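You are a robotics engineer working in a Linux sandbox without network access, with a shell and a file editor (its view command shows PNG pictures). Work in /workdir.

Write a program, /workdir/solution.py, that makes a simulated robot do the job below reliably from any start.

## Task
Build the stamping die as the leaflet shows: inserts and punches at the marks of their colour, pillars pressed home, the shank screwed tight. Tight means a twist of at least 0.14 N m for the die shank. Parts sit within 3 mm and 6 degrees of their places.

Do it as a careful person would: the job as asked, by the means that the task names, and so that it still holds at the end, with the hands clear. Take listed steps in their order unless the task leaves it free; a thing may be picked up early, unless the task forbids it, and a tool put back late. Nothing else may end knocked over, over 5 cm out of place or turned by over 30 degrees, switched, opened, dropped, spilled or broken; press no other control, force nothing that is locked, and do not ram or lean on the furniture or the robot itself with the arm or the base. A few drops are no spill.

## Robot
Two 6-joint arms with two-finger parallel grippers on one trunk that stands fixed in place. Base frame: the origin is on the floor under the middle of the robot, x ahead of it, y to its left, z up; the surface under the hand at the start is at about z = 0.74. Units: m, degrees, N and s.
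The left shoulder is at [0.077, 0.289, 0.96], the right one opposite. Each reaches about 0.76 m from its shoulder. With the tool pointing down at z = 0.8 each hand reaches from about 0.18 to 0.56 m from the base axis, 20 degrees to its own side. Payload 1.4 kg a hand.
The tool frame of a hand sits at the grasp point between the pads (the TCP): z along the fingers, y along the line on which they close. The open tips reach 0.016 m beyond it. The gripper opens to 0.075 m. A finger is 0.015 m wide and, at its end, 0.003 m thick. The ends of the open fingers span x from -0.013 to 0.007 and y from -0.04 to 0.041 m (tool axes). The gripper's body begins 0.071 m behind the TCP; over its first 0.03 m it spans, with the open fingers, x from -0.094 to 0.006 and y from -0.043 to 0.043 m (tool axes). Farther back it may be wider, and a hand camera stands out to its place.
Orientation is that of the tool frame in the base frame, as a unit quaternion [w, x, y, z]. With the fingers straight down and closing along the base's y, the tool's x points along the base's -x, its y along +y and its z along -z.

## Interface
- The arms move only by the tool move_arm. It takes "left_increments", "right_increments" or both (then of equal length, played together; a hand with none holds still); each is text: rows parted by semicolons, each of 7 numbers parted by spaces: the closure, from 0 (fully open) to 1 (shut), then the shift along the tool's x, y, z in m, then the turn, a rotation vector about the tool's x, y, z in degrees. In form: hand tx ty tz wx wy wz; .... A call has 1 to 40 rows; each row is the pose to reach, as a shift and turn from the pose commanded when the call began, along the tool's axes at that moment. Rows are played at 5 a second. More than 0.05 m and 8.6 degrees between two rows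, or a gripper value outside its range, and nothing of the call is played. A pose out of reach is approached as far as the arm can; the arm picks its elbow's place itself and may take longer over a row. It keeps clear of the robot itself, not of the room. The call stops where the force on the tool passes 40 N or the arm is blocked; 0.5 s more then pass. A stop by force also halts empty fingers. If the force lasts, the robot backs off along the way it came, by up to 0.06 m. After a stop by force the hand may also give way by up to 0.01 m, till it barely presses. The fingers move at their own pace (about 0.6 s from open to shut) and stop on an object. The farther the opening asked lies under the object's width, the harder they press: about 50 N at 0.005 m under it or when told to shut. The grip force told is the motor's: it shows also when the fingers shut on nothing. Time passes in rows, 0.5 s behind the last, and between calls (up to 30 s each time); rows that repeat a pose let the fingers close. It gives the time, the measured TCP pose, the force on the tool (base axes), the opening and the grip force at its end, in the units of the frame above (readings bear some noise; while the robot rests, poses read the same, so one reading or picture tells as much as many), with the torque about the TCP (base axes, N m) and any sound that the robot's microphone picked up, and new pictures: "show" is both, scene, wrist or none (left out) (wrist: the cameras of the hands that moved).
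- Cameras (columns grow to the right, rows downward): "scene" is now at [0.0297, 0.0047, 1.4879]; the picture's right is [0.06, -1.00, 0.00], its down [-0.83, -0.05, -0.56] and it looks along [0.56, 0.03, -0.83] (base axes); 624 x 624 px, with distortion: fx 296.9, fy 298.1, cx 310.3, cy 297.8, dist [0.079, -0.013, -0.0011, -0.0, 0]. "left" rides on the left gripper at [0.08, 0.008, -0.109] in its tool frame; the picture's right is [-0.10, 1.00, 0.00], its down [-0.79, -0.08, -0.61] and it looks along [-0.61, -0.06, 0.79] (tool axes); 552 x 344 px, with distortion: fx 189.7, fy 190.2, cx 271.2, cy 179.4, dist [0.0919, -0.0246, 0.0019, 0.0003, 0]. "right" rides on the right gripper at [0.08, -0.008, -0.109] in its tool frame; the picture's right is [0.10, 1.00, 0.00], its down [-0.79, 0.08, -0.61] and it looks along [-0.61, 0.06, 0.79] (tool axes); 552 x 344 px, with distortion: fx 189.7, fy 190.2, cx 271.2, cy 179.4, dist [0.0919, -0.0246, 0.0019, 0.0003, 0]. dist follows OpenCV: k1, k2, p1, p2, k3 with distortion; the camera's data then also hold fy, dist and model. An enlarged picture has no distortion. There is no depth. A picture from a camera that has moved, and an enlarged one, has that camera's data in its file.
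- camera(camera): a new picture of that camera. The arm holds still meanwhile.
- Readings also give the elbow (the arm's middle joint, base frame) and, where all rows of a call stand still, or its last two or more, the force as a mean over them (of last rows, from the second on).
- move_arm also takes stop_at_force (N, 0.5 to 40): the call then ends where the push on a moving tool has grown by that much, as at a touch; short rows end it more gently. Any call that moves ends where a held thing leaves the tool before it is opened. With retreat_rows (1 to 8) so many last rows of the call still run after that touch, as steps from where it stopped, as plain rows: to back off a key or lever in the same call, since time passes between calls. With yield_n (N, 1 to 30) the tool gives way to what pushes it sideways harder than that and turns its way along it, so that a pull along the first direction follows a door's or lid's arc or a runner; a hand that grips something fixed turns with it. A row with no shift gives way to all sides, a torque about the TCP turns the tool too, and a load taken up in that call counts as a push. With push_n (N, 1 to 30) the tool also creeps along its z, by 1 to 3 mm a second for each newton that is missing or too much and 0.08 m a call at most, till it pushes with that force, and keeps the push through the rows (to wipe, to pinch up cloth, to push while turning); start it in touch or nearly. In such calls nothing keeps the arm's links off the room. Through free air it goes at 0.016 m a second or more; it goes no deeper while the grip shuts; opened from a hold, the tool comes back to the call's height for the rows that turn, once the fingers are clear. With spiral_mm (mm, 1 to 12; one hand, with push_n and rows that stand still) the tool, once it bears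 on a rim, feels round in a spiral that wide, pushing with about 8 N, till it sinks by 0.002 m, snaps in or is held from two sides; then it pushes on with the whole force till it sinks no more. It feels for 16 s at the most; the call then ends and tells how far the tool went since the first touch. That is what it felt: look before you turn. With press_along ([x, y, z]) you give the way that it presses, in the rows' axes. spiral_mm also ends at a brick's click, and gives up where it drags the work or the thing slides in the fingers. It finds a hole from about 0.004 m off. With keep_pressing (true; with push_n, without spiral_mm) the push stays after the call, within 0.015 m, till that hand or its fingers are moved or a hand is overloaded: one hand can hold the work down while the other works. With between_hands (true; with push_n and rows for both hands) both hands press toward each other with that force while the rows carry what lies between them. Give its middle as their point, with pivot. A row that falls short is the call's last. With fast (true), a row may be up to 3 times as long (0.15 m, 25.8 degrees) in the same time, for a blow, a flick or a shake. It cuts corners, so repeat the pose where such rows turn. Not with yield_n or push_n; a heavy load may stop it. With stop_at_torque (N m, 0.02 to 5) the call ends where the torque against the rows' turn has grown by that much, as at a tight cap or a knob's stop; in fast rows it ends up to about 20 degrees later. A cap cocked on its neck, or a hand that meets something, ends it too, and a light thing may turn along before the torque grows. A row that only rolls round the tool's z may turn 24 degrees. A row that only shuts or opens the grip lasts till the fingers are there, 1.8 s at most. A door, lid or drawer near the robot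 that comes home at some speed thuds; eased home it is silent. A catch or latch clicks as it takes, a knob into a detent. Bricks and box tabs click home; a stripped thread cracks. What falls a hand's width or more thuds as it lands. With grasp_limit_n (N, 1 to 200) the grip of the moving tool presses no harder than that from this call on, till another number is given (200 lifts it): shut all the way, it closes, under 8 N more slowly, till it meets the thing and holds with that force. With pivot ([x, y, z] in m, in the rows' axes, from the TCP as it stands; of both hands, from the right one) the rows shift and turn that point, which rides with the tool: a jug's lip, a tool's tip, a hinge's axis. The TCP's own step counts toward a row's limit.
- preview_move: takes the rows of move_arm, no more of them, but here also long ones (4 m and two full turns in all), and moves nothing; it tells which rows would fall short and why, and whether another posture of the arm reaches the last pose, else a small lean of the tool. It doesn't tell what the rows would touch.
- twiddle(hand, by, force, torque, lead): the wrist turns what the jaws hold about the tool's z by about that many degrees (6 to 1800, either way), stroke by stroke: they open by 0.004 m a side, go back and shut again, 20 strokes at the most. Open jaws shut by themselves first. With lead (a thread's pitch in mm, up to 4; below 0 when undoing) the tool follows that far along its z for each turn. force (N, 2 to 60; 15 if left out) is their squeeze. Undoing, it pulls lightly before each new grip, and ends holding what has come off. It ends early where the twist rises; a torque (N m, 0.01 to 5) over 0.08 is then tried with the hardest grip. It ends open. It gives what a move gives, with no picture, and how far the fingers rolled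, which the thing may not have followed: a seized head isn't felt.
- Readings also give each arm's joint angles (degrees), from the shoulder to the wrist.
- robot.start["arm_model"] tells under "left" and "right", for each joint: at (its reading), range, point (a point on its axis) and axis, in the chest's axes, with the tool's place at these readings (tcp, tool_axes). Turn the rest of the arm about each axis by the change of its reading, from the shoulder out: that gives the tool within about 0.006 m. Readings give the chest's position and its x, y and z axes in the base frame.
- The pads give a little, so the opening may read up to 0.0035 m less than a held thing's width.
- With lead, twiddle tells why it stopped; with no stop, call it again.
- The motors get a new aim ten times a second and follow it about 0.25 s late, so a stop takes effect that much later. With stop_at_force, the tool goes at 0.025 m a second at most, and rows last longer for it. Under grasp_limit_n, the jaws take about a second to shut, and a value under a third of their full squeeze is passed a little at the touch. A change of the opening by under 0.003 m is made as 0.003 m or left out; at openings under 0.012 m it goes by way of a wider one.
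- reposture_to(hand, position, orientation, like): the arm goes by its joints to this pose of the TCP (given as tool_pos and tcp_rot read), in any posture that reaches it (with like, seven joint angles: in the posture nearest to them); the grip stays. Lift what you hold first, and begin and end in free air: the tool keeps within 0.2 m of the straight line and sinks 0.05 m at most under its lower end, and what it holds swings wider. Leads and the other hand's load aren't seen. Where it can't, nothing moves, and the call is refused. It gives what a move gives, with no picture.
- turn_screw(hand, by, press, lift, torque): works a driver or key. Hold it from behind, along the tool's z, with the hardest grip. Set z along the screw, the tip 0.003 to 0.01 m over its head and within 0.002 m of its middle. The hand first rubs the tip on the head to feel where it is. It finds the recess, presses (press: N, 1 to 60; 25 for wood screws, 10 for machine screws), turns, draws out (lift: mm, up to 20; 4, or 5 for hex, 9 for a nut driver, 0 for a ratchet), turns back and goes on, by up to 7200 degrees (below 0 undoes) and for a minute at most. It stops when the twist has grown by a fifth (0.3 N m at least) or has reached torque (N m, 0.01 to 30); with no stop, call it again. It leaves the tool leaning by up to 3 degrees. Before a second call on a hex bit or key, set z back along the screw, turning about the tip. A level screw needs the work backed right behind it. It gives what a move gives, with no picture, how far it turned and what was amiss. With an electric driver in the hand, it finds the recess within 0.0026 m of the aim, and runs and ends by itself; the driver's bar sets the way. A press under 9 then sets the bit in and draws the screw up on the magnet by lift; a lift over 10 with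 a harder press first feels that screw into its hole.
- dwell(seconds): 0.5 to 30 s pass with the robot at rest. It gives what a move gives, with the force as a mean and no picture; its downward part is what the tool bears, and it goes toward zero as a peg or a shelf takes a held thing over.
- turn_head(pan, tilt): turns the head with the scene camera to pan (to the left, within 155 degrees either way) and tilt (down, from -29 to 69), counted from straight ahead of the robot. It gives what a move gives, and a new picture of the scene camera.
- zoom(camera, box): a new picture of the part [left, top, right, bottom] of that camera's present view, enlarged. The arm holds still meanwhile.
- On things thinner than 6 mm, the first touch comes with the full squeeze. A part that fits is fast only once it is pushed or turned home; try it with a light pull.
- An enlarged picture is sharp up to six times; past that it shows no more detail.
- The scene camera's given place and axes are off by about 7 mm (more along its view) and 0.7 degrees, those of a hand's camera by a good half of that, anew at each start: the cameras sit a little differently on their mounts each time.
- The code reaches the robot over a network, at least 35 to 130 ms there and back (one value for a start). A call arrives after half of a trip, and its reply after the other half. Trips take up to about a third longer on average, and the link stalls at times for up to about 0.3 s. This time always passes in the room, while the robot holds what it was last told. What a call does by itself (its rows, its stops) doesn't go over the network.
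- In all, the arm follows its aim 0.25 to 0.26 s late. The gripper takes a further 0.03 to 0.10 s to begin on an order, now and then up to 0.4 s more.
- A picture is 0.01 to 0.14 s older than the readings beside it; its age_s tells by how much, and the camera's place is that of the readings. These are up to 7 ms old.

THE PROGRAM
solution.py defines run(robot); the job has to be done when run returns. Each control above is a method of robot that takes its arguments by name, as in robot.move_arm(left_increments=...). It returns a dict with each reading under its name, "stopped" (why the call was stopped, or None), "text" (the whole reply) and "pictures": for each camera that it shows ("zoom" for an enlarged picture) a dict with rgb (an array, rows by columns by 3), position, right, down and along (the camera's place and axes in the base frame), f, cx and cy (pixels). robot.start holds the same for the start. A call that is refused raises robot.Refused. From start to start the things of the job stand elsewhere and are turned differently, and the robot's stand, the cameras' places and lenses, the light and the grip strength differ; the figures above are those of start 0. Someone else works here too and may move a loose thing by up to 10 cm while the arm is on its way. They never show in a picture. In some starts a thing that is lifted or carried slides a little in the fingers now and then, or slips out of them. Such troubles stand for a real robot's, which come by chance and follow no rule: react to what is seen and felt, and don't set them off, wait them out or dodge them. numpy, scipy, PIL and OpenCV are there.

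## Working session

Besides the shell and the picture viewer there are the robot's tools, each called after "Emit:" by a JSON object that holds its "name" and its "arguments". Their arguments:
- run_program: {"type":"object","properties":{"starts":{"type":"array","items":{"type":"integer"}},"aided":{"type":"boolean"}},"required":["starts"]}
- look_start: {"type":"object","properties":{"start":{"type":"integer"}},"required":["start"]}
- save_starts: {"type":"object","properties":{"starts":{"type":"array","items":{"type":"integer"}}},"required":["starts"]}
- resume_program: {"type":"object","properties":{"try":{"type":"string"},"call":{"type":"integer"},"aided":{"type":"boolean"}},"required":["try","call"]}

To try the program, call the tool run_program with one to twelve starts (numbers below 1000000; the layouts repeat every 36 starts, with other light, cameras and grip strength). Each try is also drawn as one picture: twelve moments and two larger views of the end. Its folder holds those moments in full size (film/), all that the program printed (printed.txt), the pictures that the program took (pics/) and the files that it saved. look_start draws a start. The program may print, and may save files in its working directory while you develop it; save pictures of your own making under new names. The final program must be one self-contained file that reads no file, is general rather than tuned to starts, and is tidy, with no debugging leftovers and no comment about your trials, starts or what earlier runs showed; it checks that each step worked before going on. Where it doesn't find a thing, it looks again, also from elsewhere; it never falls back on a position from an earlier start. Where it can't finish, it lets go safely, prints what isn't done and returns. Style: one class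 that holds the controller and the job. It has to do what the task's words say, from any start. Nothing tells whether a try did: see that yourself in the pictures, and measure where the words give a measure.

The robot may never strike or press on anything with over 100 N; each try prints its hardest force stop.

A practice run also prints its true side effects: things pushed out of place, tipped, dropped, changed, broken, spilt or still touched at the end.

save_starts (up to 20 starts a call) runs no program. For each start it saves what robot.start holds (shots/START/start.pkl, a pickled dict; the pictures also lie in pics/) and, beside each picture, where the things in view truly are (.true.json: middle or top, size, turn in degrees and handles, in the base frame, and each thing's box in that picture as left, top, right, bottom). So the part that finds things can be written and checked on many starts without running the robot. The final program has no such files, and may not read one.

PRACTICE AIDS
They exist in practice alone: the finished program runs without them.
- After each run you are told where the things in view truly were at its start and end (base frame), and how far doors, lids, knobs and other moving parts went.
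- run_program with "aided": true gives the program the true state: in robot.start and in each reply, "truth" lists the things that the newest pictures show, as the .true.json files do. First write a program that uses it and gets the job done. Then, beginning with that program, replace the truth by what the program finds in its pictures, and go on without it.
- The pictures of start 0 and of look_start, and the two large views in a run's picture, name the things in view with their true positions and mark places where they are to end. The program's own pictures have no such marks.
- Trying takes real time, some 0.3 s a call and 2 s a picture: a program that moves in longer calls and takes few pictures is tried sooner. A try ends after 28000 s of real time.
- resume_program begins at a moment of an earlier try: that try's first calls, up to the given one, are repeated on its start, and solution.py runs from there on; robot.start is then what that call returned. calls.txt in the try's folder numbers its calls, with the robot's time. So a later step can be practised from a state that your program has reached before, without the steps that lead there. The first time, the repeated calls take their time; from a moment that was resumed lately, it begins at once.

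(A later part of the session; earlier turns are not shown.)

```bash
cd /workdir; cat src/e_look.py
```

```text
    # ---- looking

    def camera(self, name, source):
        """The true pose of a camera, from its given pose or from the joints of its arm."""
        return source @ self.scene_error if name == "scene" else self.tool(name, source) @ self.arms[name].eye

    def look(self, camera, points, margin=0):
        """An enlarged view that takes in the points and a margin round them."""
        lens = self.lenses[camera]
        local = carry(inv(self.camera(camera, self.scene_pose if camera == "scene" else self.joints(camera))), points)
        local = np.vstack([local + [margin, margin, 0], local - [margin, margin, 0]])
        flat = local[:, :2] / np.maximum(local[:, 2:], 20)
        bend = 1 + lens["dist"][0] * np.minimum((flat**2).sum(1, keepdims=True), 1.5)
        size = np.array(lens["size"])
        pixels = np.clip(lens["f"] * flat * bend + [lens["cx"], lens["cy"]], 0, size)
        half = size / 2 * np.clip((np.ptp(pixels, axis=0) / size).max() * 1.1, 1 / 6, 1)
        middle = np.clip((pixels.min(0) + pixels.max(0)) / 2, half, size - half)
        box = [int(value) for value in np.r_[middle - half, middle + half].round()]
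        picture = self.robot.zoom(camera=camera, box=box)["pictures"]["zoom"]
        if camera == "scene":
            source = camera_pose(picture)
            own = [(PALM, self.tool(hand)) for hand in self.arms]
        else:
            source = inverse(camera, camera_pose(picture) @ inv(self.arms[camera].mount))
            own = [(shape, self.tool(camera, source)) for shape in (fingers(self.width(camera)), Record(solids=PALM.solids[:1]))]
        return make_view(picture["rgb"], self.camera(camera, source), picture["f"], (picture["cx"], picture["cy"]),
                         camera=camera, source=source, own=own + [CROSSBAR])

    def panorama(self):
        """One sharp view of the bench, pieced together from enlarged scene pictures."""
        tiles = [self.look("scene", outline(560, 470, 0, TABLE, (460, y))) for y in (-340, 120, 580)]
        whole = Record(**vars(tiles[1]))
        whole.focal, whole.centre = 850.0, np.zeros(2)
        border = project(whole, outline(640, 1420, 0, TABLE, (480, 120)))
        whole.centre = -border.min(0)
        size = tuple(int(value) for value in np.ptp(border, axis=0))
        rgb = np.zeros((*size[::-1], 3), np.uint8)
        for tile in tiles[::2] + tiles[1:2]:
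            zoom = whole.focal / tile.focal
            warp = np.c_[zoom * np.eye(2), whole.centre - zoom * tile.centre]
            cv2.warpAffine(tile.rgb, warp, size, rgb, cv2.INTER_LINEAR, cv2.BORDER_TRANSPARENT)
        return make_view(rgb, whole.pose, whole.focal, whole.centre, camera="scene", source=whole.source, own=whole.own)

    def identify(self, view, part, low, high, spread):
        """The best match for a part on the table between two corners; after trouble also for the ways it may have fallen."""
        others = self.obstacles(part) + view.own
        maps = masked_maps(view, others)
        if part.traces:  # it may have rolled to the mat's rim
            maps[0] = np.maximum(maps[0], 0.7 * (1 - maps[main_colour(part.name)]) * (main_colour(part.name) != GREY))
        if view is self.scene:
            maps[ANY] = np.maximum(maps[ANY], view.news) * (view.news >= 0)
        guesses = [] if part.pose is None else [(part.kind, part.pose)]
        for kind in part.kinds() if self.failures or part.kind in FALLS else [part.kind]:
            found = search([(view, maps)], kind, low, high)
            guesses += [(kind, pose) for score, pose in found[:4] if score > max(0.85 * found[0][0], 0.5)]
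        if part is self.shoe:  # its ends look much alike
            guesses += [(kind, pose @ at(yaw=180)) for kind, pose in guesses]
            guesses = [(kind, pose) for kind, pose in guesses if part.pose is None or pose[:3, 0] @ part.pose[:3, 0] > 0]
        fits = [match(view, maps, kind, pose, others, spread) for kind, pose in guesses]
        good = [fit for fit in fits if fit.merit > 1.15 and self.plausible(view, part, fit)]
        if part.pose is not None and part.kind in (*FALLS, *RACKED) and fits[0].support > 0.38:
            good.append(fits[0])  # seen from low down, a lying part may have no table behind it
        return max(good, key=lambda fit: fit.merit, default=None)

    def plausible(self, view, part, fit):
        """Whether a match is neither a fixture of the bench, nor inside another thing, nor one that proved wrong."""
        pose = grounded(fit.pose, view)
        if fit.kind in FALLS and self.clutter is not None and read_bench(self.clutter[main_colour(fit.kind)], pose[:3, 3]):
            return False
        if view.camera == "scene" and any(norm(place - pose[:2, 3]) < 12 for place in part.traces[1:]):
            return False
        return not part.traces or self.gap(part, fit.kind, pose) > -3 and self.novelty(fit.kind, pose) > -0.6

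    def gap(self, part, kind, pose):
        """How far the part, lying so, would be from the other things; negative if it would be in one."""
        return clearance(carry(pose, skin(SHAPES[kind], 5)), self.obstacles(part))

    def spot(self, view, part, reach, spread=RESTING):
        """The match for a part near where it is thought to be, turned as little as its symmetry allows."""
        fit = self.identify(view, part, part.pose[:2, 3] - reach, part.pose[:2, 3] + reach, spread)
        if fit:
            turn = max(at(yaw=HANDLING[fit.kind].turns), key=lambda turn: (fit.pose @ turn)[:3, 0] @ part.pose[:3, 0])
            axes = np.kron(np.eye(2), turn[:3, :3])
            fit.pose, fit.information = fit.pose @ turn, axes.T @ fit.information @ axes
        return fit

    def locate(self, view, parts, low=BENCH[0], high=BENCH[1]):
        """Searches the view for those of the parts whose place is unknown, the clearest matches first."""
        for least in (1.35, 0):
            for part in parts:
                if part.pose is None:
                    fit = self.identify(view, part, low, high, SCENE_SPREAD)
                    if fit and fit.merit > least:
                        part.kind, part.pose = fit.kind, grounded(fit.pose, view)

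    def viewpoint(self, hand, point, bearing, tilt, distance):
        """A tool pose from which the hand's camera looks at the point."""
        reach = point - SHOULDERS[hand]
        pose = pointing(np.degrees(np.arctan2(reach[1], reach[0])) + bearing, tilt)
        return at(*(point - carry(pose @ self.arms[hand].eye, [distance * unit(np.array([0, -0.35, 1]))])[0])) @ pose

    def sees(self, hand, pose, points):
        """Whether the hand's camera has the points clear of the trunk, with the tool at this pose."""
        return hidden(points, (pose @ self.arms[hand].eye)[:3, 3], [CROSSBAR], 0).mean() < 0.15

    def visit(self, hand, point, wanted):
        """Brings the hand's camera as near as it can to the wanted bearing, tilt and distance from the point."""
        options = np.array(list(itertools.product(range(-90, 91, 15), range(-40, 41, 10), range(190, 400, 30))))
        points, obstacles = self.hand_skin(hand), self.obstacles()
        for option in options[np.argsort(norm((options - wanted) / [30, 15, 50], axis=1))]:
            pose = self.viewpoint(hand, point, *option)
            joints = self.joints_for(hand, pose)
            if (slack(joints) > 5 and self.sees(hand, pose, point + outline(24, 24, 12))
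                    and self.room(hand, joints, points, obstacles, TABLE + 40) > 22):
                self.travel(hand, pose)
                return True
        return False

    # ---- learning the errors of arms and cameras

    def learn_eye(self, hand):
        """Finds the hand's camera relative to the fingers that it sees."""
        arm, bodies = self.arms[hand], [(fingers(self.width(hand)), self.tool(hand))]
        view = self.look(hand, carry(self.tool(hand), outline(40, 110, 0, 0)))
        fit = align(view, bodies, [], view.pose, (4, 4, 4, 0.4, 0.4, 0.4))
        if fit.support > 0.5:
            arm.eye = inv(self.tool(hand)) @ inv(fit.move) @ self.tool(hand) @ arm.eye
        return fit.support > 0.5

    def note(self, view, part, fit):
        if fit is None:
            return
        covariance = inv(fit.information + 1e-3 * np.eye(6)) + np.diag(np.square([0.7, 0.7, 0.7, 0.2, 0.2, 0.2]))
        self.sightings.append(Record(camera=view.camera, source=view.source, part=self.parts.index(part),
                                     seen=inv(view.pose) @ fit.pose, weight=np.linalg.cholesky(inv(covariance)).T))

    def adjust(self):
        """Fits the errors of joints, tools and scene camera, and the sighted parts' places, to all sightings."""
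        sighted = sorted({sighting.part for sighting in self.sightings})
        spread = np.r_[ARM_SPREAD, ARM_SPREAD, 5, 5, 8, 0.6, 0.6, 0.6]
        places = {index: self.parts[index].pose for index in sighted}

        def misfit(values):
            for (hand, arm), (base, joints, tip) in zip(self.arms.items(), values[:36].reshape(2, 3, 6)):
                arm.base = at(*SHOULDERS[hand]) @ motion(base + BASE_LEAN) @ at(*-SHOULDERS[hand])
                arm.offsets, arm.tip = joints, motion(tip)
            self.scene_error = motion(values[36:42])
            for index, (x, y, yaw) in zip(sighted, values[42:].reshape(-1, 3)):
                self.parts[index].pose = places[index] @ at(x, y, yaw=yaw)
            return np.concatenate([values[:42] / spread] + [
                sighting.weight @ vector_of(inv(self.camera(sighting.camera, sighting.source) @ sighting.seen)
                                            @ self.parts[sighting.part].pose) for sighting in self.sightings])

        misfit(least_squares(misfit, np.zeros(42 + 3 * len(sighted)), loss="soft_l1", f_scale=2, ftol=1e-4).x)

    def calibrate(self, overview):
        """Looks at the shoe and at things to the sides with each hand from several sides."""
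        self.sightings = []
        self.note(overview, self.shoe, self.spot(overview, self.shoe, 15, SCENE_SPREAD))
        loose = [part for part in self.parts if part.kind in LOOSE and part.pose is not None]
        for hand, shoulder in SHOULDERS.items():
            self.use(hand)
            plan = [(self.shoe, 0, 0), (self.shoe, -60, 10), (self.shoe, 60, -10)]
            for place, tilt in (((480, 0), 25), ((250, shoulder[1] / 2), 0)):
                part = min(loose, key=lambda part: norm(part.pose[:2, 3] - shoulder[:2] - place) - 3 * HANDLING[part.kind].width)
                self.note(overview, part, self.spot(overview, part, 15, SCENE_SPREAD))
                plan.append((part, 0, tilt))
            knows_eye, seen = False, 0
            for part, bearing, tilt in plan:
                if self.visit(hand, part.pose[:3, 3], (bearing, tilt, 220 if seen else 280)):
                    knows_eye = knows_eye or self.learn_eye(hand)
                    view = self.look(hand, corners_of([body(part)]), 20 if seen else 45)
                    fit = self.spot(view, part, 20 if seen else 60, (4, 4, 5, 1, 1, 3) if seen else (6, 6, 12, 3, 3, 4))
                    if fit:
                        self.note(view, part, fit)
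                        self.adjust()
                        seen += 1
            if seen < 2 or not knows_eye:
                self.sightings = []
                self.adjust()
                raise Trouble(f"the {hand} arm could not be calibrated")

    # ---- taking stock

    def read_rack(self, view):
        """Tells which part stands at which place of the rack; the parts also fix the rack's pose along its length."""
        kinds, racks = ("pillar", *RACKED), self.rack.pose @ at(np.arange(-60.0, 61, 3))
        slots = at(np.array(RACK_PLACES, float), z=np.array([[RACKED[kind]] for kind in kinds]))
        scores = np.stack([likeness(view, view.colours, SHAPES[kind], racks[:, None] @ row)
                           for kind, row in zip(kinds, slots)], 1)
        choices = [linear_sum_assignment(table, maximize=True) for table in scores]
        best = np.argmax([table[choice].sum() for table, choice in zip(scores, choices)])
        rack, slots = racks[best], slots[choices[best]]
        bodies = [(SHAPES["rack"], rack)] + [(SHAPES[kind], rack @ slot) for kind, slot in zip(kinds, slots)]
        self.rack.pose = grounded(align(view, bodies, view.own, rack, (3, 3, 5, 0.7, 0.7, 1)).move @ rack, view)
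        self.parts += [Part(kind, self.rack.pose @ slot, "racked") for kind, slot in zip(kinds, slots)]

    def read_marks(self, view):
        """Tells the station of each colour from the marks on the shoe."""
        patches = carry(self.shoe.pose @ at(np.array(STATIONS, float), MARK_ROW, 24), outline(8, 3, 0))
        shares = [read_maps(view.colours, COLOURS.index(colour), project(view, patches)).mean(1) for colour in MARKS]
        rows, columns = linear_sum_assignment(shares, maximize=True)
        self.stations = {MARKS[row]: STATIONS[column] for row, column in zip(rows, columns)}
        return np.array(shares)[rows, columns].min()

    def map_mat(self, view):
        """Maps where each colour shows on things that are none of the job's, and how far each place is from the mat's edge."""
        axes = [np.arange(low, high, GRID) for low, high in zip(*BENCH)]
        pixels = project(view, np.stack(np.meshgrid(*axes, [TABLE], indexing="ij"), -1)[:, :, 0])
        strange = (view.colours > 0.5) & ~cover(view, self.obstacles() + view.own, 10)
        self.clutter = [cv2.dilate(np.uint8(read_maps(strange, colour, pixels) & inside(view, pixels)), None)
                        for colour in range(len(COLOURS))]
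        movable = cover(view, [body(part) for part in self.parts if part.kind in HANDLING and part.state == "loose"
                               and part.pose is not None], 10)
        mat = read_maps(((view.colours[0] > 0.5) | movable)[None], 0, pixels) & inside(view, pixels)
        mat = cv2.medianBlur(mat.astype(np.uint8), 3)
        _, regions, sizes, _ = cv2.connectedComponentsWithStats(mat, connectivity=4)
        mat = np.pad(regions[1:-1, 1:-1] == 1 + sizes[1:, cv2.CC_STAT_AREA].argmax(), 1)
        self.mat = GRID * cv2.distanceTransform(mat.astype(np.uint8), cv2.DIST_L2, 3)

    def inland(self, points):
        return read_bench(self.mat, points).min(-1)

    def seek(self, parts):
        """Looks for missing parts with the hands' cameras, first where the scene camera cannot see."""
        behind = self.shoe.pose[:2, 3] + (110, 0)
        for place in [(175, y) for y in range(-480, 760, 200)] + [behind + (0, y) for y in (-90, 90)]:
            if all(part.pose is not None for part in parts):
                break
            hand = "left" if place[1] > 0 else "right"
            self.use(hand)
            if self.visit(hand, np.r_[place, TABLE], (0, 0, 280)):
                view = self.look(hand, outline(200, 320, 0, TABLE, place))
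                self.locate(view, parts, np.subtract(place, (70, 130)), np.add(place, (70, 130)))

    def take_stock(self, view):
        """Finds anew the loose things that the view does not show where they were."""
        loose = [part for part in self.parts if part.state in ("loose", "propped") and part is not self.shoe]
        for part in loose:
            if part.pose is not None and not part.just_seen and (part.state == "propped" or not self.confirm(view, part)):
                part.lose(part.pose)
            part.just_seen = False
        self.compare(view)
        self.locate(view, loose)

    def compare(self, view):
        """Maps where the scene is as it was while no part was lost (-1), and where it has changed for no known reason (1)."""
        view.things = [(part.kind, part.pose) for part in self.parts if part.pose is not None]
        if not any(part.traces for part in self.parts if part.state != "fitted"):
            self.before = view

        def only(first, second):
            return [(SHAPES[kind], pose) for kind, pose in first.things if not any(
                kind == other and np.abs((pose - place) * [40, 40, 40, 1]).max() < 4 for other, place in second.things)]

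        difference = np.abs(view.smooth - cv2.resize(self.before.smooth, view.rgb.shape[1::-1])).max(2)
        changed = cv2.medianBlur(np.uint8(difference > 0.17 * np.median(view.smooth[..., 1])), 5)
        changed = cv2.morphologyEx(changed, cv2.MORPH_CLOSE, np.ones((7, 7), np.uint8))
        explained = cover(view, only(self.before, view), 13) | cover(view, only(view, self.before) + view.own, 4)
        view.news = np.where(explained, 0, 2 * np.float32(changed) - 1)
        self.scene = view

    def confirm(self, view, part):
        """Whether the view bears out a part's pose, or at least cannot tell."""
        others = self.obstacles(part) + view.own
        if hidden(corners_of([body(part)]), view.pose[:3, 3], others, 0).mean() > 0.15:
            return True
        fit = match(view, masked_maps(view, others), part.kind, part.pose, others, SCENE_SPREAD)
        part.pose = grounded(fit.pose, view)
        return fit.merit > 1.2

    def check_ground(self, hand, point):
        """Makes sure that nothing unknown stands round the point of the bench that the hand goes down to."""
        ground = point * [1, 1, 0] + [(x, y, TABLE + 12) for x in range(-60, 61, 4) for y in range(-60, 61, 4) if np.hypot(x, y) < 60]
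        view = self.look(hand, ground)
        known = cover(view, self.obstacles() + view.own, int(8 * view.focal / norm(point - view.pose[:3, 3])))
        pixels = project(view, ground)
        odd = read_maps(((view.colours[0] < 0.5) & ~known)[None], 0, pixels) & inside(view, pixels)
        if np.sum(odd & (self.inland(ground[:, None]) > 30)) > 8:
            raise Trouble("something new is in the way")

    def survey(self):
        """Finds everything on the bench, and calibrates on the way."""
        self.turn_head(self.random.uniform(-4, 4) * self.failures)
        self.calibrate(self.overlook())
        view = self.overlook()
        if self.read_marks(view) < 0.5:
            raise Trouble("the marks on the shoe cannot be read")
        self.map_mat(view)
        self.seek(self.parts)
        self.compare(view)

    def overlook(self):
        """Finds all that the scene camera shows, from scratch."""
        self.use(None)
        view = self.panorama()
        self.parts = [part for part in self.parts if part.state != "racked"]
        for part in self.parts:
            part.pose = None
        self.locate(view, self.parts)
        if self.shoe.pose is None or self.rack.pose is None:
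            raise Trouble("the shoe or the rack is not to be seen")
        self.read_rack(view)
        return view

    def turn_head(self, pan):
        self.reading = self.robot.turn_head(pan=pan, tilt=55)
        self.scene_pose = camera_pose(self.reading["pictures"]["scene"])

    # ---- finding a part that fell

    def novelty(self, kind, pose):
        """How far the changes in the scene speak for (1) or against (-1) a part that lies so."""
        view, cloud = self.scene, carry(pose, skin(SHAPES[kind], 7))
        pixels = project(view, cloud)
        shown = inside(view, pixels) & ~hidden(cloud, view.pose[:3, 3], self.obstacles(), -1)
        return read_maps(view.news[None], 0, pixels)[shown].sum() / max(shown.sum(), 0.4 * len(cloud))

    def leads(self, part):
        """The places at which to look for a lost part: the largest changes in the scene, and its traces."""
        view, places = self.scene, []
        new = cv2.morphologyEx(np.uint8(view.news > 0), cv2.MORPH_OPEN, np.ones((7, 7), np.uint8))
        _, _, sizes, middles = cv2.connectedComponentsWithStats(new)
        rays = np.c_[(middles - view.centre) / view.focal, np.ones(len(middles))] @ view.pose[:3, :3].T
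        blobs = (view.pose[:3, 3] + rays * (TABLE + 25 - view.pose[2, 3]) / rays[:, 2:])[:, :2]
        areas = sizes[:, cv2.CC_STAT_AREA] * (norm(blobs - part.traces[0], axis=1) < 700)
        largest = [blobs[index] for index in 1 + np.argsort(-areas[1:])[:2] if areas[index] > 150]
        for place in largest[:1] + part.traces[:1] + largest[1:] + part.traces[-1:]:
            if all(norm(place - other) > 50 for other in places):
                places.append(place)
        return places

    def heights(self, places, radius):
        """How high the known things stand within a radius of each place."""
        cloud = np.vstack([carry(pose, skin(shape, 10)) for shape, pose in self.obstacles() if shape is not SHAPES["leaflet"]])
        return np.where(norm(places[:, None, :2] - cloud[:, :2], axis=2) < radius, cloud[:, 2], TABLE).max(1)

    def rests(self, places, part):
        """The places at each height at which the part could lie on the things there, or stick in them."""
        size = np.ptp(corners_of([(SHAPES[part.name], at())]), axis=0).max()
        under, beside = (self.heights(places, radius)[:, None] for radius in (7, size / 2 + 7))
        levels = np.arange(TABLE, beside.max() + 6, 6)
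        sunk = HANDLING[part.name].rise - HOVER + 3
        rows, columns = np.nonzero((levels > under - sunk) & (levels < beside + 6))
        return np.c_[places[rows, :2], levels[columns]]

    def circle(self, hand, place):
        """Views of a place from three sides, with the camera's pose corrected by the die if that is near."""
        self.use(hand)
        self.set_opening(hand, OPEN)
        point, views = np.r_[place, min(self.heights(place[None], 40)[0], TABLE + 70) + 15], []
        for bearing in np.array([-60, 0, 60]) + self.random.uniform(-20, 20):
            if self.visit(hand, point, (bearing, 0, 280)):
                views.append(self.look(hand, outline(260, 260, 0, point[2], place)))
        for view in views if norm(place - self.shoe.pose[:2, 3]) < 150 else []:
            fit = align(view, [body(part) for part in self.assembly()], view.own, self.shoe.pose @ at(z=40), DIE_SPREAD)
            if fit.support > 0.4:
                view.pose = inv(fit.move) @ view.pose
        return views

    def sight(self, view, part):
        """The view with maps of its colours and edges in which the known things say little for the part."""
        colour, maps = main_colour(part.name), view.colours.copy()
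        for other in sorted((other for other in self.parts if other.pose is not None), key=lambda other: other.pose[2, 3]):
            mask = cover(view, [body(other)])
            maps[colour, mask] = view.colours[colour, mask] * (0.5 if colour in (main_colour(other.kind), ANY) else 1)
        maps[0] = np.maximum(maps[0], 1 - maps[colour])
        maps[:, cover(view, view.own)] = 0.4
        novel = np.ones(maps.shape[1:], np.float32)
        if view is self.scene:
            novel = 0.7 + 0.3 * view.news - 0.4 * (view.news < 0)
            maps[0], maps[1:] = 1, novel
        for pixel in project(view, visible_edges(view, self.obstacles(), view.own)[:, :3]):
            cv2.circle(novel, pixel.round().astype(int), 2, 0.25, -1)
        view.soft = np.stack([2 * cv2.GaussianBlur(layer * novel, (0, 0), 2.0) for layer in view.edges])
        return view, maps

    def verify(self, sights, part, kind, pose, spread):
        """Aligns a part, lying so, with several views at once, and rates it by those that show it."""
        known, points = self.obstacles(), skin(SHAPES[kind], 7)
        for share in (1, 0.4):
            fits = [match(view, maps, kind, pose, known + view.own, np.multiply(spread, share)) for view, maps in sights]
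            weights = [fit.information * fit.support + 1e-3 * np.eye(6) for fit in fits]
            pose = pose @ motion(np.linalg.solve(sum(weights), sum(
                weight @ vector_of(inv(pose) @ fit.pose) for weight, fit in zip(weights, fits))))
        cloud = carry(pose, points)
        shown = [np.mean(inside(view, project(view, cloud)) & ~hidden(cloud, view.pose[:3, 3], known + view.own, -1))
                 for view, _ in sights]
        merit = np.average([fit.merit for fit in fits] + [0.9], weights=[*np.maximum(np.subtract(shown, 0.2), 0), 0.35])
        merit += 0.3 * self.novelty(kind, pose) - 0.04 * np.log1p(slant(pose) / 5)
        merit -= 0.05 * sum(norm(place - pose[:2, 3]) < 12 for place in part.traces[1:])
        if kind in part.kinds() and abs(pose[2, 3] - TABLE) < 8 and slant(pose) < 8 and self.gap(part, kind, levelled(pose)) > -2:
            return Record(kind=kind, pose=levelled(pose), state="loose", merit=merit + 0.08, fits=fits, shown=shown)
        return Record(kind=kind, pose=pose, state="propped", merit=merit, fits=fits, shown=shown)

    def fallen_fits(self, views, part, place):
        """Matches for a part near a place: flat on the table, or on other things, leaning or sticking in them."""
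        sights = [self.sight(view, part) for view in views]
        for view in views:
            fit = self.identify(view, part, place - 130, place + 130, RESTING)
            if fit:
                yield self.verify(sights, part, fit.kind, grounded(fit.pose, view), RESTING)
        wider = sights + [self.sight(self.scene, part)]
        for kind in dict.fromkeys([part.name] + part.kinds()) if views else []:
            for _, pose in search(wider, kind, place - 90, place + 90, lambda places: self.rests(places, part))[:4]:
                yield self.verify(sights, part, kind, pose, (3, 3, 3, 6, 6, 6))

    def find_fallen(self, part):
        """Follows the leads to a lost part until it is seen clearly; gives the best match, or None."""
        fits = []
        for place in self.leads(part):
            fits += self.fallen_fits(self.circle(self.nearest_hand(at(*place)), place), part, place)
            if any(fit.merit > 1.45 for fit in fits):
                break
        return max((fit for fit in fits if fit.merit > 1.15), key=lambda fit: fit.merit, default=None)
```

```bash
cd /workdir; cat src/f_handle.py
```

```text
    # ---- planning grips

    def handiest(self, hand, stops, opening, obstacles, needed, push=0.0):
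        """Of several series of tool poses the easiest that keeps clear: its cost and its index."""
        joints = self.joints_for(hand, stops)
        costs = strain(joints).max(1) + min(self.failures, 2) * self.random.random(len(stops))  # a new try goes another way
        points, best = self.hand_skin(hand, opening), (np.inf, None)
        for index in np.argsort(costs):
            if costs[index] >= best[0]:
                break
            room = self.room(hand, joints[index], points, obstacles, TABLE - 12, push)
            if room > needed:
                best = min(best, (costs[index] + max(1 - room / (4 * needed), 0), index), key=lambda option: option[0])
        return best

    def plan(self, part, source=None, target=None, stances=None):
        """The easiest way to take a part from where it is, or from a source, and to fit it at a target; else None."""
        how, fitting, obstacles, plans = HANDLING[part.kind], HANDLING[part.name], self.obstacles(part), []
        source = part.pose if source is None else source
        push = 0 if how.short else PRESS[2] if part.name == "pillar" else 1.5 * fitting.push
        if target is not None:
            stances = stances or [(tilt, skew) for tilt in how.tilts for skew in how.skews if skew != 90]
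            target = target @ at(yaw=fitting.turns) @ inv(SHAPES[part.kind].rest)
            target = at(z=np.linspace(how.short, fitting.rise, 3)) @ target[:, None]
        for hand, (tilt, skew) in itertools.product(self.arms, stances or itertools.product(ANY_TILT, how.skews)):
            poses = grips(part.kind, tilt, skew)
            takes = (source @ poses)[:, None]
            takes = np.concatenate([at(z=part.draw()) @ takes, backed(takes, np.linspace(0, APPROACH, 3))], 1)
            leaves = takes if target is None else target @ poses[0]
            bound = sum(strain(self.joints_for(hand, stops)).max(1).min() for stops in (takes, leaves)) / (1 + (target is None))
            plans.append(Record(hand=hand, takes=takes, leaves=leaves, poses=poses, cost=(tilt / 35) ** 2, bound=bound, twist=at()))
        best = None
        for plan in sorted(plans, key=lambda plan: plan.cost + plan.bound):
            if plan.cost + plan.bound >= (best.cost if best else np.inf):
                break
            cost, leave = 0, 0
            if target is not None:
                cost, leave = self.handiest(plan.hand, plan.leaves, how.width, obstacles, 0.5, push)
            for margin in (9, 5):
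                plan.opening = min(how.width + 2 * margin, OPEN)
                more, take = self.handiest(plan.hand, plan.takes, plan.opening, obstacles, 2.5)
                if take is not None:
                    break
            plan.cost += cost + more + (9 - margin) / 4
            if plan.cost < (best.cost if best else np.inf):
                best, plan.grip = plan, plan.poses[take]
                plan.turn = at(yaw=fitting.turns[leave] - how.turns[take])
        return best

    # ---- taking hold

    def find_closely(self, hand, part):
        """Corrects the part's pose with the hand's camera, and makes sure that it is about where it was."""
        view = self.look(hand, corners_of([body(part)]), 18)
        kind, pose = part.kind, part.pose
        if part.state == "loose":
            fit = self.spot(view, part, 22)
        else:
            fit = align(view, [body(part)], self.obstacles(part) + view.own, pose @ at(z=HANDLING[kind].height),
                        (3.5, 3.5, 1.5, 0.5, 0.5, 1))
            fit = Record(kind=kind, pose=fit.move @ pose) if fit.support > 0.35 else None
        if fit:
            part.kind, part.pose = fit.kind, fit.pose
        elif part is not self.shoe and (part.state == "loose" or self.failures > 1):
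            part.lose(pose)
        if not fit or fit.kind != kind or np.abs(vector_of(inv(pose) @ fit.pose)).max() > 10:
            part.just_seen = bool(fit)
            raise Trouble(f"the {part.name} is not where it was")

    def approach(self, hand, part, grip, opening):
        """Looks at the part closely and brings the hand, so far open, above a pose given in the part's frame."""
        arm, above = self.arms[hand], backed(part.pose @ grip, APPROACH)
        self.use(hand)
        arm.opening = OPEN
        direct = (self.sees(hand, above, corners_of([body(part)]))
                  and self.room(hand, self.joints_for(hand, above), self.hand_skin(hand), self.obstacles()) > 4)
        if direct:
            self.travel(hand, above)
        elif not self.visit(hand, part.pose[:3, 3], (0, 0, 190)):
            raise Trouble(f"there is no view of the {part.name}")
        self.find_closely(hand, part)
        if part.state == "loose" and not self.failures:
            self.check_ground(hand, part.pose[:3, 3])
        arm.opening = opening
        if not direct:
            self.travel(hand, backed(part.pose @ grip, APPROACH))

    def settle(self, hand, goal, within, point=(0, 0, 0)):
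        """Repeats a move until a point of the tool is about that near its goal, asking a little less each time."""
        for leeway in (1, 1.2, 1.5, 2, 2.5):
            if norm(self.miss(hand, goal, point) * [1, 1, 0.5]) < within * leeway:
                break
            self.glide(hand, goal)

    def holds(self, hand):
        return -5.5 < self.width(hand) - self.arms[hand].span < 3

    def clasp(self, hand, part):
        self.arms[hand].span = HANDLING[part.kind].width
        self.set_opening(hand, 0)
        if part.state == "propped" and self.width(hand) > 7:  # it may lie otherwise than it seemed to
            self.arms[hand].span = self.width(hand) + 1
        if not self.holds(hand):
            raise Trouble(f"the fingers missed the {part.name}")

    def grasp(self, part, plan):
        """Closes the fingers on the part."""
        hand, arm, how = plan.hand, self.arms[plan.hand], HANDLING[part.kind]
        self.approach(hand, part, plan.twist @ plan.grip, plan.opening + abs(heading(plan.twist)) * 0.7)
        part.pose = part.pose @ plan.twist
        goal = part.pose @ plan.grip
        self.glide(hand, backed(goal, how.depth + 6), 10)
        self.glide(hand, goal, 6)
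        self.settle(hand, goal, 1.3)
        off = vector_of(inv(goal) @ self.tool(hand)) * [1, 0, 1, 0, 1, 0]
        if norm(off[:3]) > 5:
            raise Trouble(f"the fingers do not get down to the {part.name}")
        self.clasp(hand, part)
        if part.state == "racked":
            part.home = part.pose
        arm.held, arm.grip, arm.snags = part, inv(plan.grip @ motion(off)), 0
        part.traces, self.heard = [], ""

    def lift(self, hand):
        part = self.arms[hand].held
        self.glide(hand, at(z=part.draw()) @ self.tool(hand), 6, HANDLING[part.kind].weight * UP)

    def see_grip(self, hand, view, jarred=False):
        """Measures how the held part sits between the fingers; it may have slid down, or turned if it was jarred."""
        arm, tool = self.arms[hand], self.tool(hand, view.source)
        spread, fits = (2, 0.7, 2, 0.5, 5 if jarred else 1.5, 0.5), []
        for drop in np.arange(0, max(HANDLING[arm.held.kind].depth - 6, 13), 6):
            pose = at(z=-drop) @ tool @ arm.grip
            fit = align(view, [(SHAPES[arm.held.kind], pose)], view.own, tool @ at(z=10), spread)
            fits.append((fit.support - (drop > 0) * 0.06, fit.move @ pose))
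        support, pose = max(fits, key=lambda fit: fit[0])
        if support < 0.35:
            raise Trouble(f"the {arm.held.name} is not seen in the fingers")
        arm.grip = inv(tool) @ pose

    def release(self, hand, rise):
        """Lets go of the part where it is and draws the hand up."""
        arm = self.arms[hand]
        self.lean(hand, np.zeros(3))
        part, pose = arm.held, self.tool(hand)
        part.pose, arm.held = pose @ arm.grip, None
        self.set_opening(hand, arm.span + SLACK)
        self.glide(hand, at(z=rise) @ pose, 9)

    def lean(self, hand, force):
        """Changes the force on what the tool touches, staying where it is."""
        rows = int(norm(force - self.arms[hand].force) / 3) + 1
        self.follow(hand, np.tile(self.joints(hand), (rows, 1)), force, False)

    # ---- moving things about the bench

    def free_places(self, hand, part, reserved):
        """For one spot after another, those handy for the hand first, the poses where the part stands clear of all."""
        spots = np.stack(np.meshgrid(*[np.arange(low, high, 20) for low, high in zip(*BENCH)]), -1).reshape(-1, 2)
        costs = np.abs(norm(spots - SHOULDERS[hand][:2], axis=1) - 400) + 0.25 * norm(spots - part.pose[:2, 3], axis=1)
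        points, obstacles = skin(SHAPES[part.kind], 10), self.obstacles(part) + list(reserved)
        for spot in spots[np.argsort(costs)[:1200]]:
            poses = at(*spot, TABLE, yaw=np.arange(0, 360, 30))
            poses = poses[self.inland(carry(poses, points)) > 20]
            poses = [pose for pose in poses if clearance(carry(pose, points), obstacles, 35) >= 28]
            if poses:
                yield np.array(poses)

    def landing(self, hand, reserved=(), suits=lambda pose: True):
        """A free place that suits, at which the hand can stand the part that it holds."""
        arm = self.arms[hand]
        for places in itertools.islice(self.free_places(hand, arm.held, reserved), 150):
            for lean in HANDLING[arm.held.kind].leans:
                poses = places @ inv(arm.grip @ at(pitch=lean) if lean else arm.grip)
                stops = at(z=[0, 25]) @ poses[:, None]
                options = [k for k in np.flatnonzero(strain(self.joints_for(hand, stops)).max(1) < 2.5) if suits(places[k])]
                if options:
                    _, best = self.handiest(hand, stops[options], arm.span, self.obstacles(), 2.5)
                    if best is not None:
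                        return poses[options[best]]
        raise Trouble(f"there is no place to set the {arm.held.name} down")

    def shoves(self, part):
        """Ways to move a part with a fingertip: a plate towed by an end hole, anything else pushed from behind.

        Each has the tip's place in the part's frame, its direction, and the part's poses on the way, a STRIDE apart.
        """
        lengths = STRIDE * np.arange(1, 20)
        if part.kind in PLATES:
            for end, bearing in itertools.product((0, 180), range(-100, 101, 20)):
                hole = at(yaw=end) @ at(POSTS[1])
                towed = [part.pose @ hole]
                way = at(yaw=heading(towed[0]) + bearing)[:3, 0]
                for length in lengths:
                    drawbar = TRAIL * towed[-1][:3, 0] + STRIDE * way
                    towed.append(at(*(towed[0][:3, 3] + length * way), yaw=np.degrees(np.arctan2(drawbar[1], drawbar[0]))))
                yield hole[:3, 3] + (HANDLING[part.kind].height - 4) * UP, way, np.array(towed[1:]) @ at(POSTS[0])
            return
        shape = SHAPES[part.kind], at()
        middle = (corners_of([shape]).min(0) + corners_of([shape]).max(0)) / 2
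        for back in at(yaw=np.arange(0, 360, 30))[:, :3, 0]:
            tip = next(tip for tip in middle + np.arange(0, 200, 2)[:, None] * back if clearance(tip, [shape]) > 10)
            way = unit(-part.pose[:3, :3] @ back * [1, 1, 0])
            yield np.r_[tip[:2], 4], way, at(*((lengths[:, None] - 6) * way).T) @ part.pose

    def plan_shove(self, hand, part):
        """The shortest shove to where the part can be gripped: the tool in the part's frame, its shift, the part's end."""
        points, obstacles, options = skin(SHAPES[part.kind], 10), self.obstacles(part), []
        shore, gap = min(self.inland(carry(part.pose, points)), 10), min(self.gap(part, part.kind, part.pose) - 1, 5)
        for tip, way, poses in self.shoves(part):
            clear = itertools.takewhile(lambda cloud: clearance(cloud, obstacles) > gap and self.inland(cloud) >= shore,
                                        carry(poses, points))
            options += [(count, tip, way, poses) for count in range(3, len(list(clear)) + 1, 2)]
        yaws, tilts = np.array(list(itertools.product(range(0, 360, 15), range(-10, 56, 5)))).T
        for count, tip, way, poses in sorted(options, key=lambda option: option[0]):
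            if self.plan(part, poses[count - 1]) and self.plan(part, poses[count - 3]):
                hooks, shift = at(*tip) @ pointing(yaws, tilts) @ at(1.5, 0, -FINGER[0, 0]), count * STRIDE * way
                starts = part.pose @ hooks
                stops = np.stack([starts, backed(starts, APPROACH), at(*shift / 2) @ starts, at(*shift) @ starts], 1)
                _, best = self.handiest(hand, stops, 0, obstacles, 2.5, 4)
                if best is not None:
                    return hooks[best], shift, poses[count - 1]
        part.lose(part.pose)
        raise Trouble(f"the {part.name} cannot be reached")

    def shove(self, part):
        """Moves a part that no hand can grip where it lies, with the shut fingertips."""
        hand = self.nearest_hand(part.pose)
        hook, shift, end = self.plan_shove(hand, part)
        self.approach(hand, part, hook, 0)
        push = 3.0 * (part.kind in PLATES)
        for hop in HOPS[:5]:
            goal = part.pose @ at(*np.multiply(hop, 1.5)) @ hook
            self.glide(hand, at(z=12) @ goal, force=np.zeros(3))
            self.settle(hand, at(z=12) @ goal, 1.0)
            self.glide(hand, goal, 4, -0.7 * push * UP, False)
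            if self.miss(hand, goal)[2] < 3:
                break
        self.lean(hand, push * (unit(shift) - UP))
        self.glide(hand, at(*shift) @ goal, 5, free=False)
        self.lean(hand, np.zeros(3))
        self.glide(hand, at(z=30) @ self.tool(hand), 5)
        part.traces = []
        part.lose(end)
        self.review()
        if part.pose is None:
            self.hunt(part)

    def twists(self, part):
        """Turns, the least first, that the closing fingers can give a part: about its upright axis, or toward level."""
        points, obstacles, how = skin(SHAPES[part.kind], 10), self.obstacles(part), HANDLING[part.kind]
        yield at()
        if part.state == "propped":
            pinch, level = at(z=how.height - how.depth / 2), vector_of(inv(part.pose) @ upright(part.pose))
            yield from pinch @ motion(np.outer((0.5, 1), level)) @ inv(pinch)
        for yaw in (15, -15, 30, -30, 50, -50)[:6 if part.name == "guide" else 4 * ("insert" in part.name)]:
            if clearance(carry(part.pose @ at(yaw=np.linspace(0, yaw, 5)), points), obstacles) > 2:
                yield at(yaw=yaw)

    def plan_pickup(self, part):
        """Any way to pick the part up, or None."""
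        for twist in [] if part.pose is None else self.twists(part):
            plan = self.plan(part, part.pose @ twist)
            if plan:
                plan.twist = twist
                return plan
        return None

    def pick_up(self, part):
        """Lifts a part with any grip, after a shove if need be; gives the hand."""
        plan = self.plan_pickup(part)
        if plan is None:
            self.shove(part)
            plan = self.plan_pickup(part)
        if plan is None:
            raise Trouble(f"the {part.name} cannot be reached")
        self.grasp(part, plan)
        self.lift(plan.hand)
        return plan.hand

    def take(self, part, **purpose):
        """Lifts a part with a grip that serves the purpose, after moving it to where there is one; gives the plan."""
        plan = self.plan(part, **purpose)
        if plan is None and part.state != "racked":
            self.set_down(self.pick_up(part), suits=lambda pose: self.plan(part, pose, **purpose))
            plan = self.plan(part, **purpose)
        if plan is None:
            raise Trouble(f"there is no way to take the {part.name}")
        self.grasp(part, plan)
        self.lift(plan.hand)
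        return plan

    def put_away(self, hand):
        """Returns the held part to the rack, or puts it on a free place of the bench."""
        arm = self.arms[hand]
        part, best = arm.held, None
        self.withdraw(hand)
        if part.kind in RACKED:
            self.see_grip(hand, self.look(hand, corners_of([(SHAPES[part.kind], self.tool(hand) @ arm.grip)]), 30), True)
            goals = part.home @ at(yaw=HANDLING[part.kind].turns) @ inv(arm.grip)
            _, best = self.handiest(hand, at(z=[0, DRAW]) @ goals[:, None], arm.span, self.obstacles(), 0.5)
        if best is None:
            self.set_down(hand)
            return
        self.travel(hand, at(z=DRAW) @ goals[best])
        goal = self.enter(hand, goals[best], RACK_TOP - RACKED[part.kind])
        if goal is None:
            raise Trouble(f"the {part.name} does not go back into the rack")
        self.glide(hand, goal, 5, free=False)
        self.release(hand, DRAW)
        part.pose, part.state = part.home, "racked"

    def set_down(self, hand, reserved=(), suits=lambda pose: True):
        """Stands the held part on a free place of the bench that suits, and lets go."""
        arm = self.arms[hand]
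        part, goal = arm.held, self.landing(hand, reserved, suits)
        self.travel(hand, at(z=25) @ goal)
        self.glide(hand, at(z=-3) @ goal, 5, -UP, False)
        self.release(hand, max(corners_of([(SHAPES[part.kind], goal @ arm.grip)])[:, 2].max() - goal[2, 3] + 25, 25))
        part.pose, part.state = levelled(part.pose), "loose"

    def let_go(self, hand):
        """As a last resort, lowers the held part over free ground until it rests on something, and opens the fingers."""
        arm = self.arms[hand]
        part = arm.held
        self.withdraw(hand)
        with suppress(Trouble):
            self.travel(hand, at(z=25) @ self.landing(hand))
        pose = self.tool(hand)
        gap = carry(pose, self.hand_skin(hand, arm.span))[:, 2].min() - TABLE - 3
        for joints in itertools.takewhile(lambda joints: slack(joints) > 0, self.line(hand, pose, at(z=-gap) @ pose, 5)):
            self.follow(hand, joints[None], free=False)
            if self.miss(hand, self.tool(hand, joints))[2] > 6:
                break
        self.release(hand, 25)
        part.lose(part.pose)

    def turn_over(self, part):
        """Gives a fallen part a quarter turn and stands it on the bench."""
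        after, rest = FALLS[part.kind].after, SHAPES[part.kind].rest
        plan = self.take(part, stances=RIGHTING)
        arm = self.arms[plan.hand]
        arm.grip = arm.grip @ inv(plan.turn) @ rest @ inv(SHAPES[after].rest)
        part.kind = after
        self.set_down(plan.hand)

    def shoe_way(self):
        """Where both hands reach the shoe well, with the ground swept on the way and what stands on it."""
        start = self.shoe.pose
        spots = np.vstack([start[:2, 3], list(itertools.product(range(260, 420, 10), range(-130, 130, 10)))])
        left, right = (norm(spots - shoulder[:2], axis=1) for shoulder in SHOULDERS.values())
        costs = sum(np.maximum(excess, 0) ** 2 for excess in ((right - 415) / 15, (left - 440) / 30, (295 - spots[:, 0]) / 20))
        costs += norm(spots - start[:2, 3], axis=1) / 150 + 0.5 * (np.arange(len(spots)) > 0)
        foot = carry(start, outline(196, 92, 0))
        others = {part: carry(part.pose, skin(SHAPES[part.kind], 10)) for part in self.parts
                  if part is not self.shoe and part.pose is not None}
        best = Record(cost=np.inf)
        for index in np.argsort(costs):
            if costs[index] >= best.cost:
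                break
            target = at(*(spots[index] - start[:2, 3])) @ start
            end = carry(target, outline(196, 92, 0))
            swept = solid(np.vstack([ring + z * UP for ring in (foot, end) for z in (0, 150)])), at()
            berth = block(196, 92, 0, 0, 150), target
            blocking = [part for part, cloud in others.items() if clearance(cloud, [swept], 14) < 14
                        or clearance(cloud, [berth], 60) < (22 if part.state == "loose" else 55)]
            cost = costs[index] + 1.2 * len(blocking)
            if cost < best.cost and all(part.state == "loose" for part in blocking) and self.inland(end) > 5:
                best = Record(cost=cost, target=target, blocking=blocking, swept=swept)
        if best.cost == np.inf:
            raise Trouble("there is no room for the shoe within reach")
        return best

    def slide_shoe(self, way):
        for part in way.blocking:
            self.set_down(self.pick_up(part), [way.swept])
        plan, shift = self.plan(self.shoe, target=way.target), (way.target - self.shoe.pose)[:3, 3]
        if plan is None:
            raise Trouble("the shoe is out of reach")
        hand, plan.opening = plan.hand, 2 * SLOTS[1] - 3.5
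        self.grasp(self.shoe, plan)
        start, drag = self.tool(hand), 5 * unit(shift) + 6 * UP
        self.lean(hand, drag)
        self.glide(hand, at(*shift) @ start, 7, free=False)
        self.release(hand, 40)

    def bring_shoe(self):
        """Slides the shoe, which is too heavy to lift, until it stands where both hands reach it."""
        for near_enough in (8, 20, 20, 30):
            way = self.shoe_way()
            if norm((way.target - self.shoe.pose)[:3, 3]) < near_enough:
                break
            self.slide_shoe(way)
            self.review()
```

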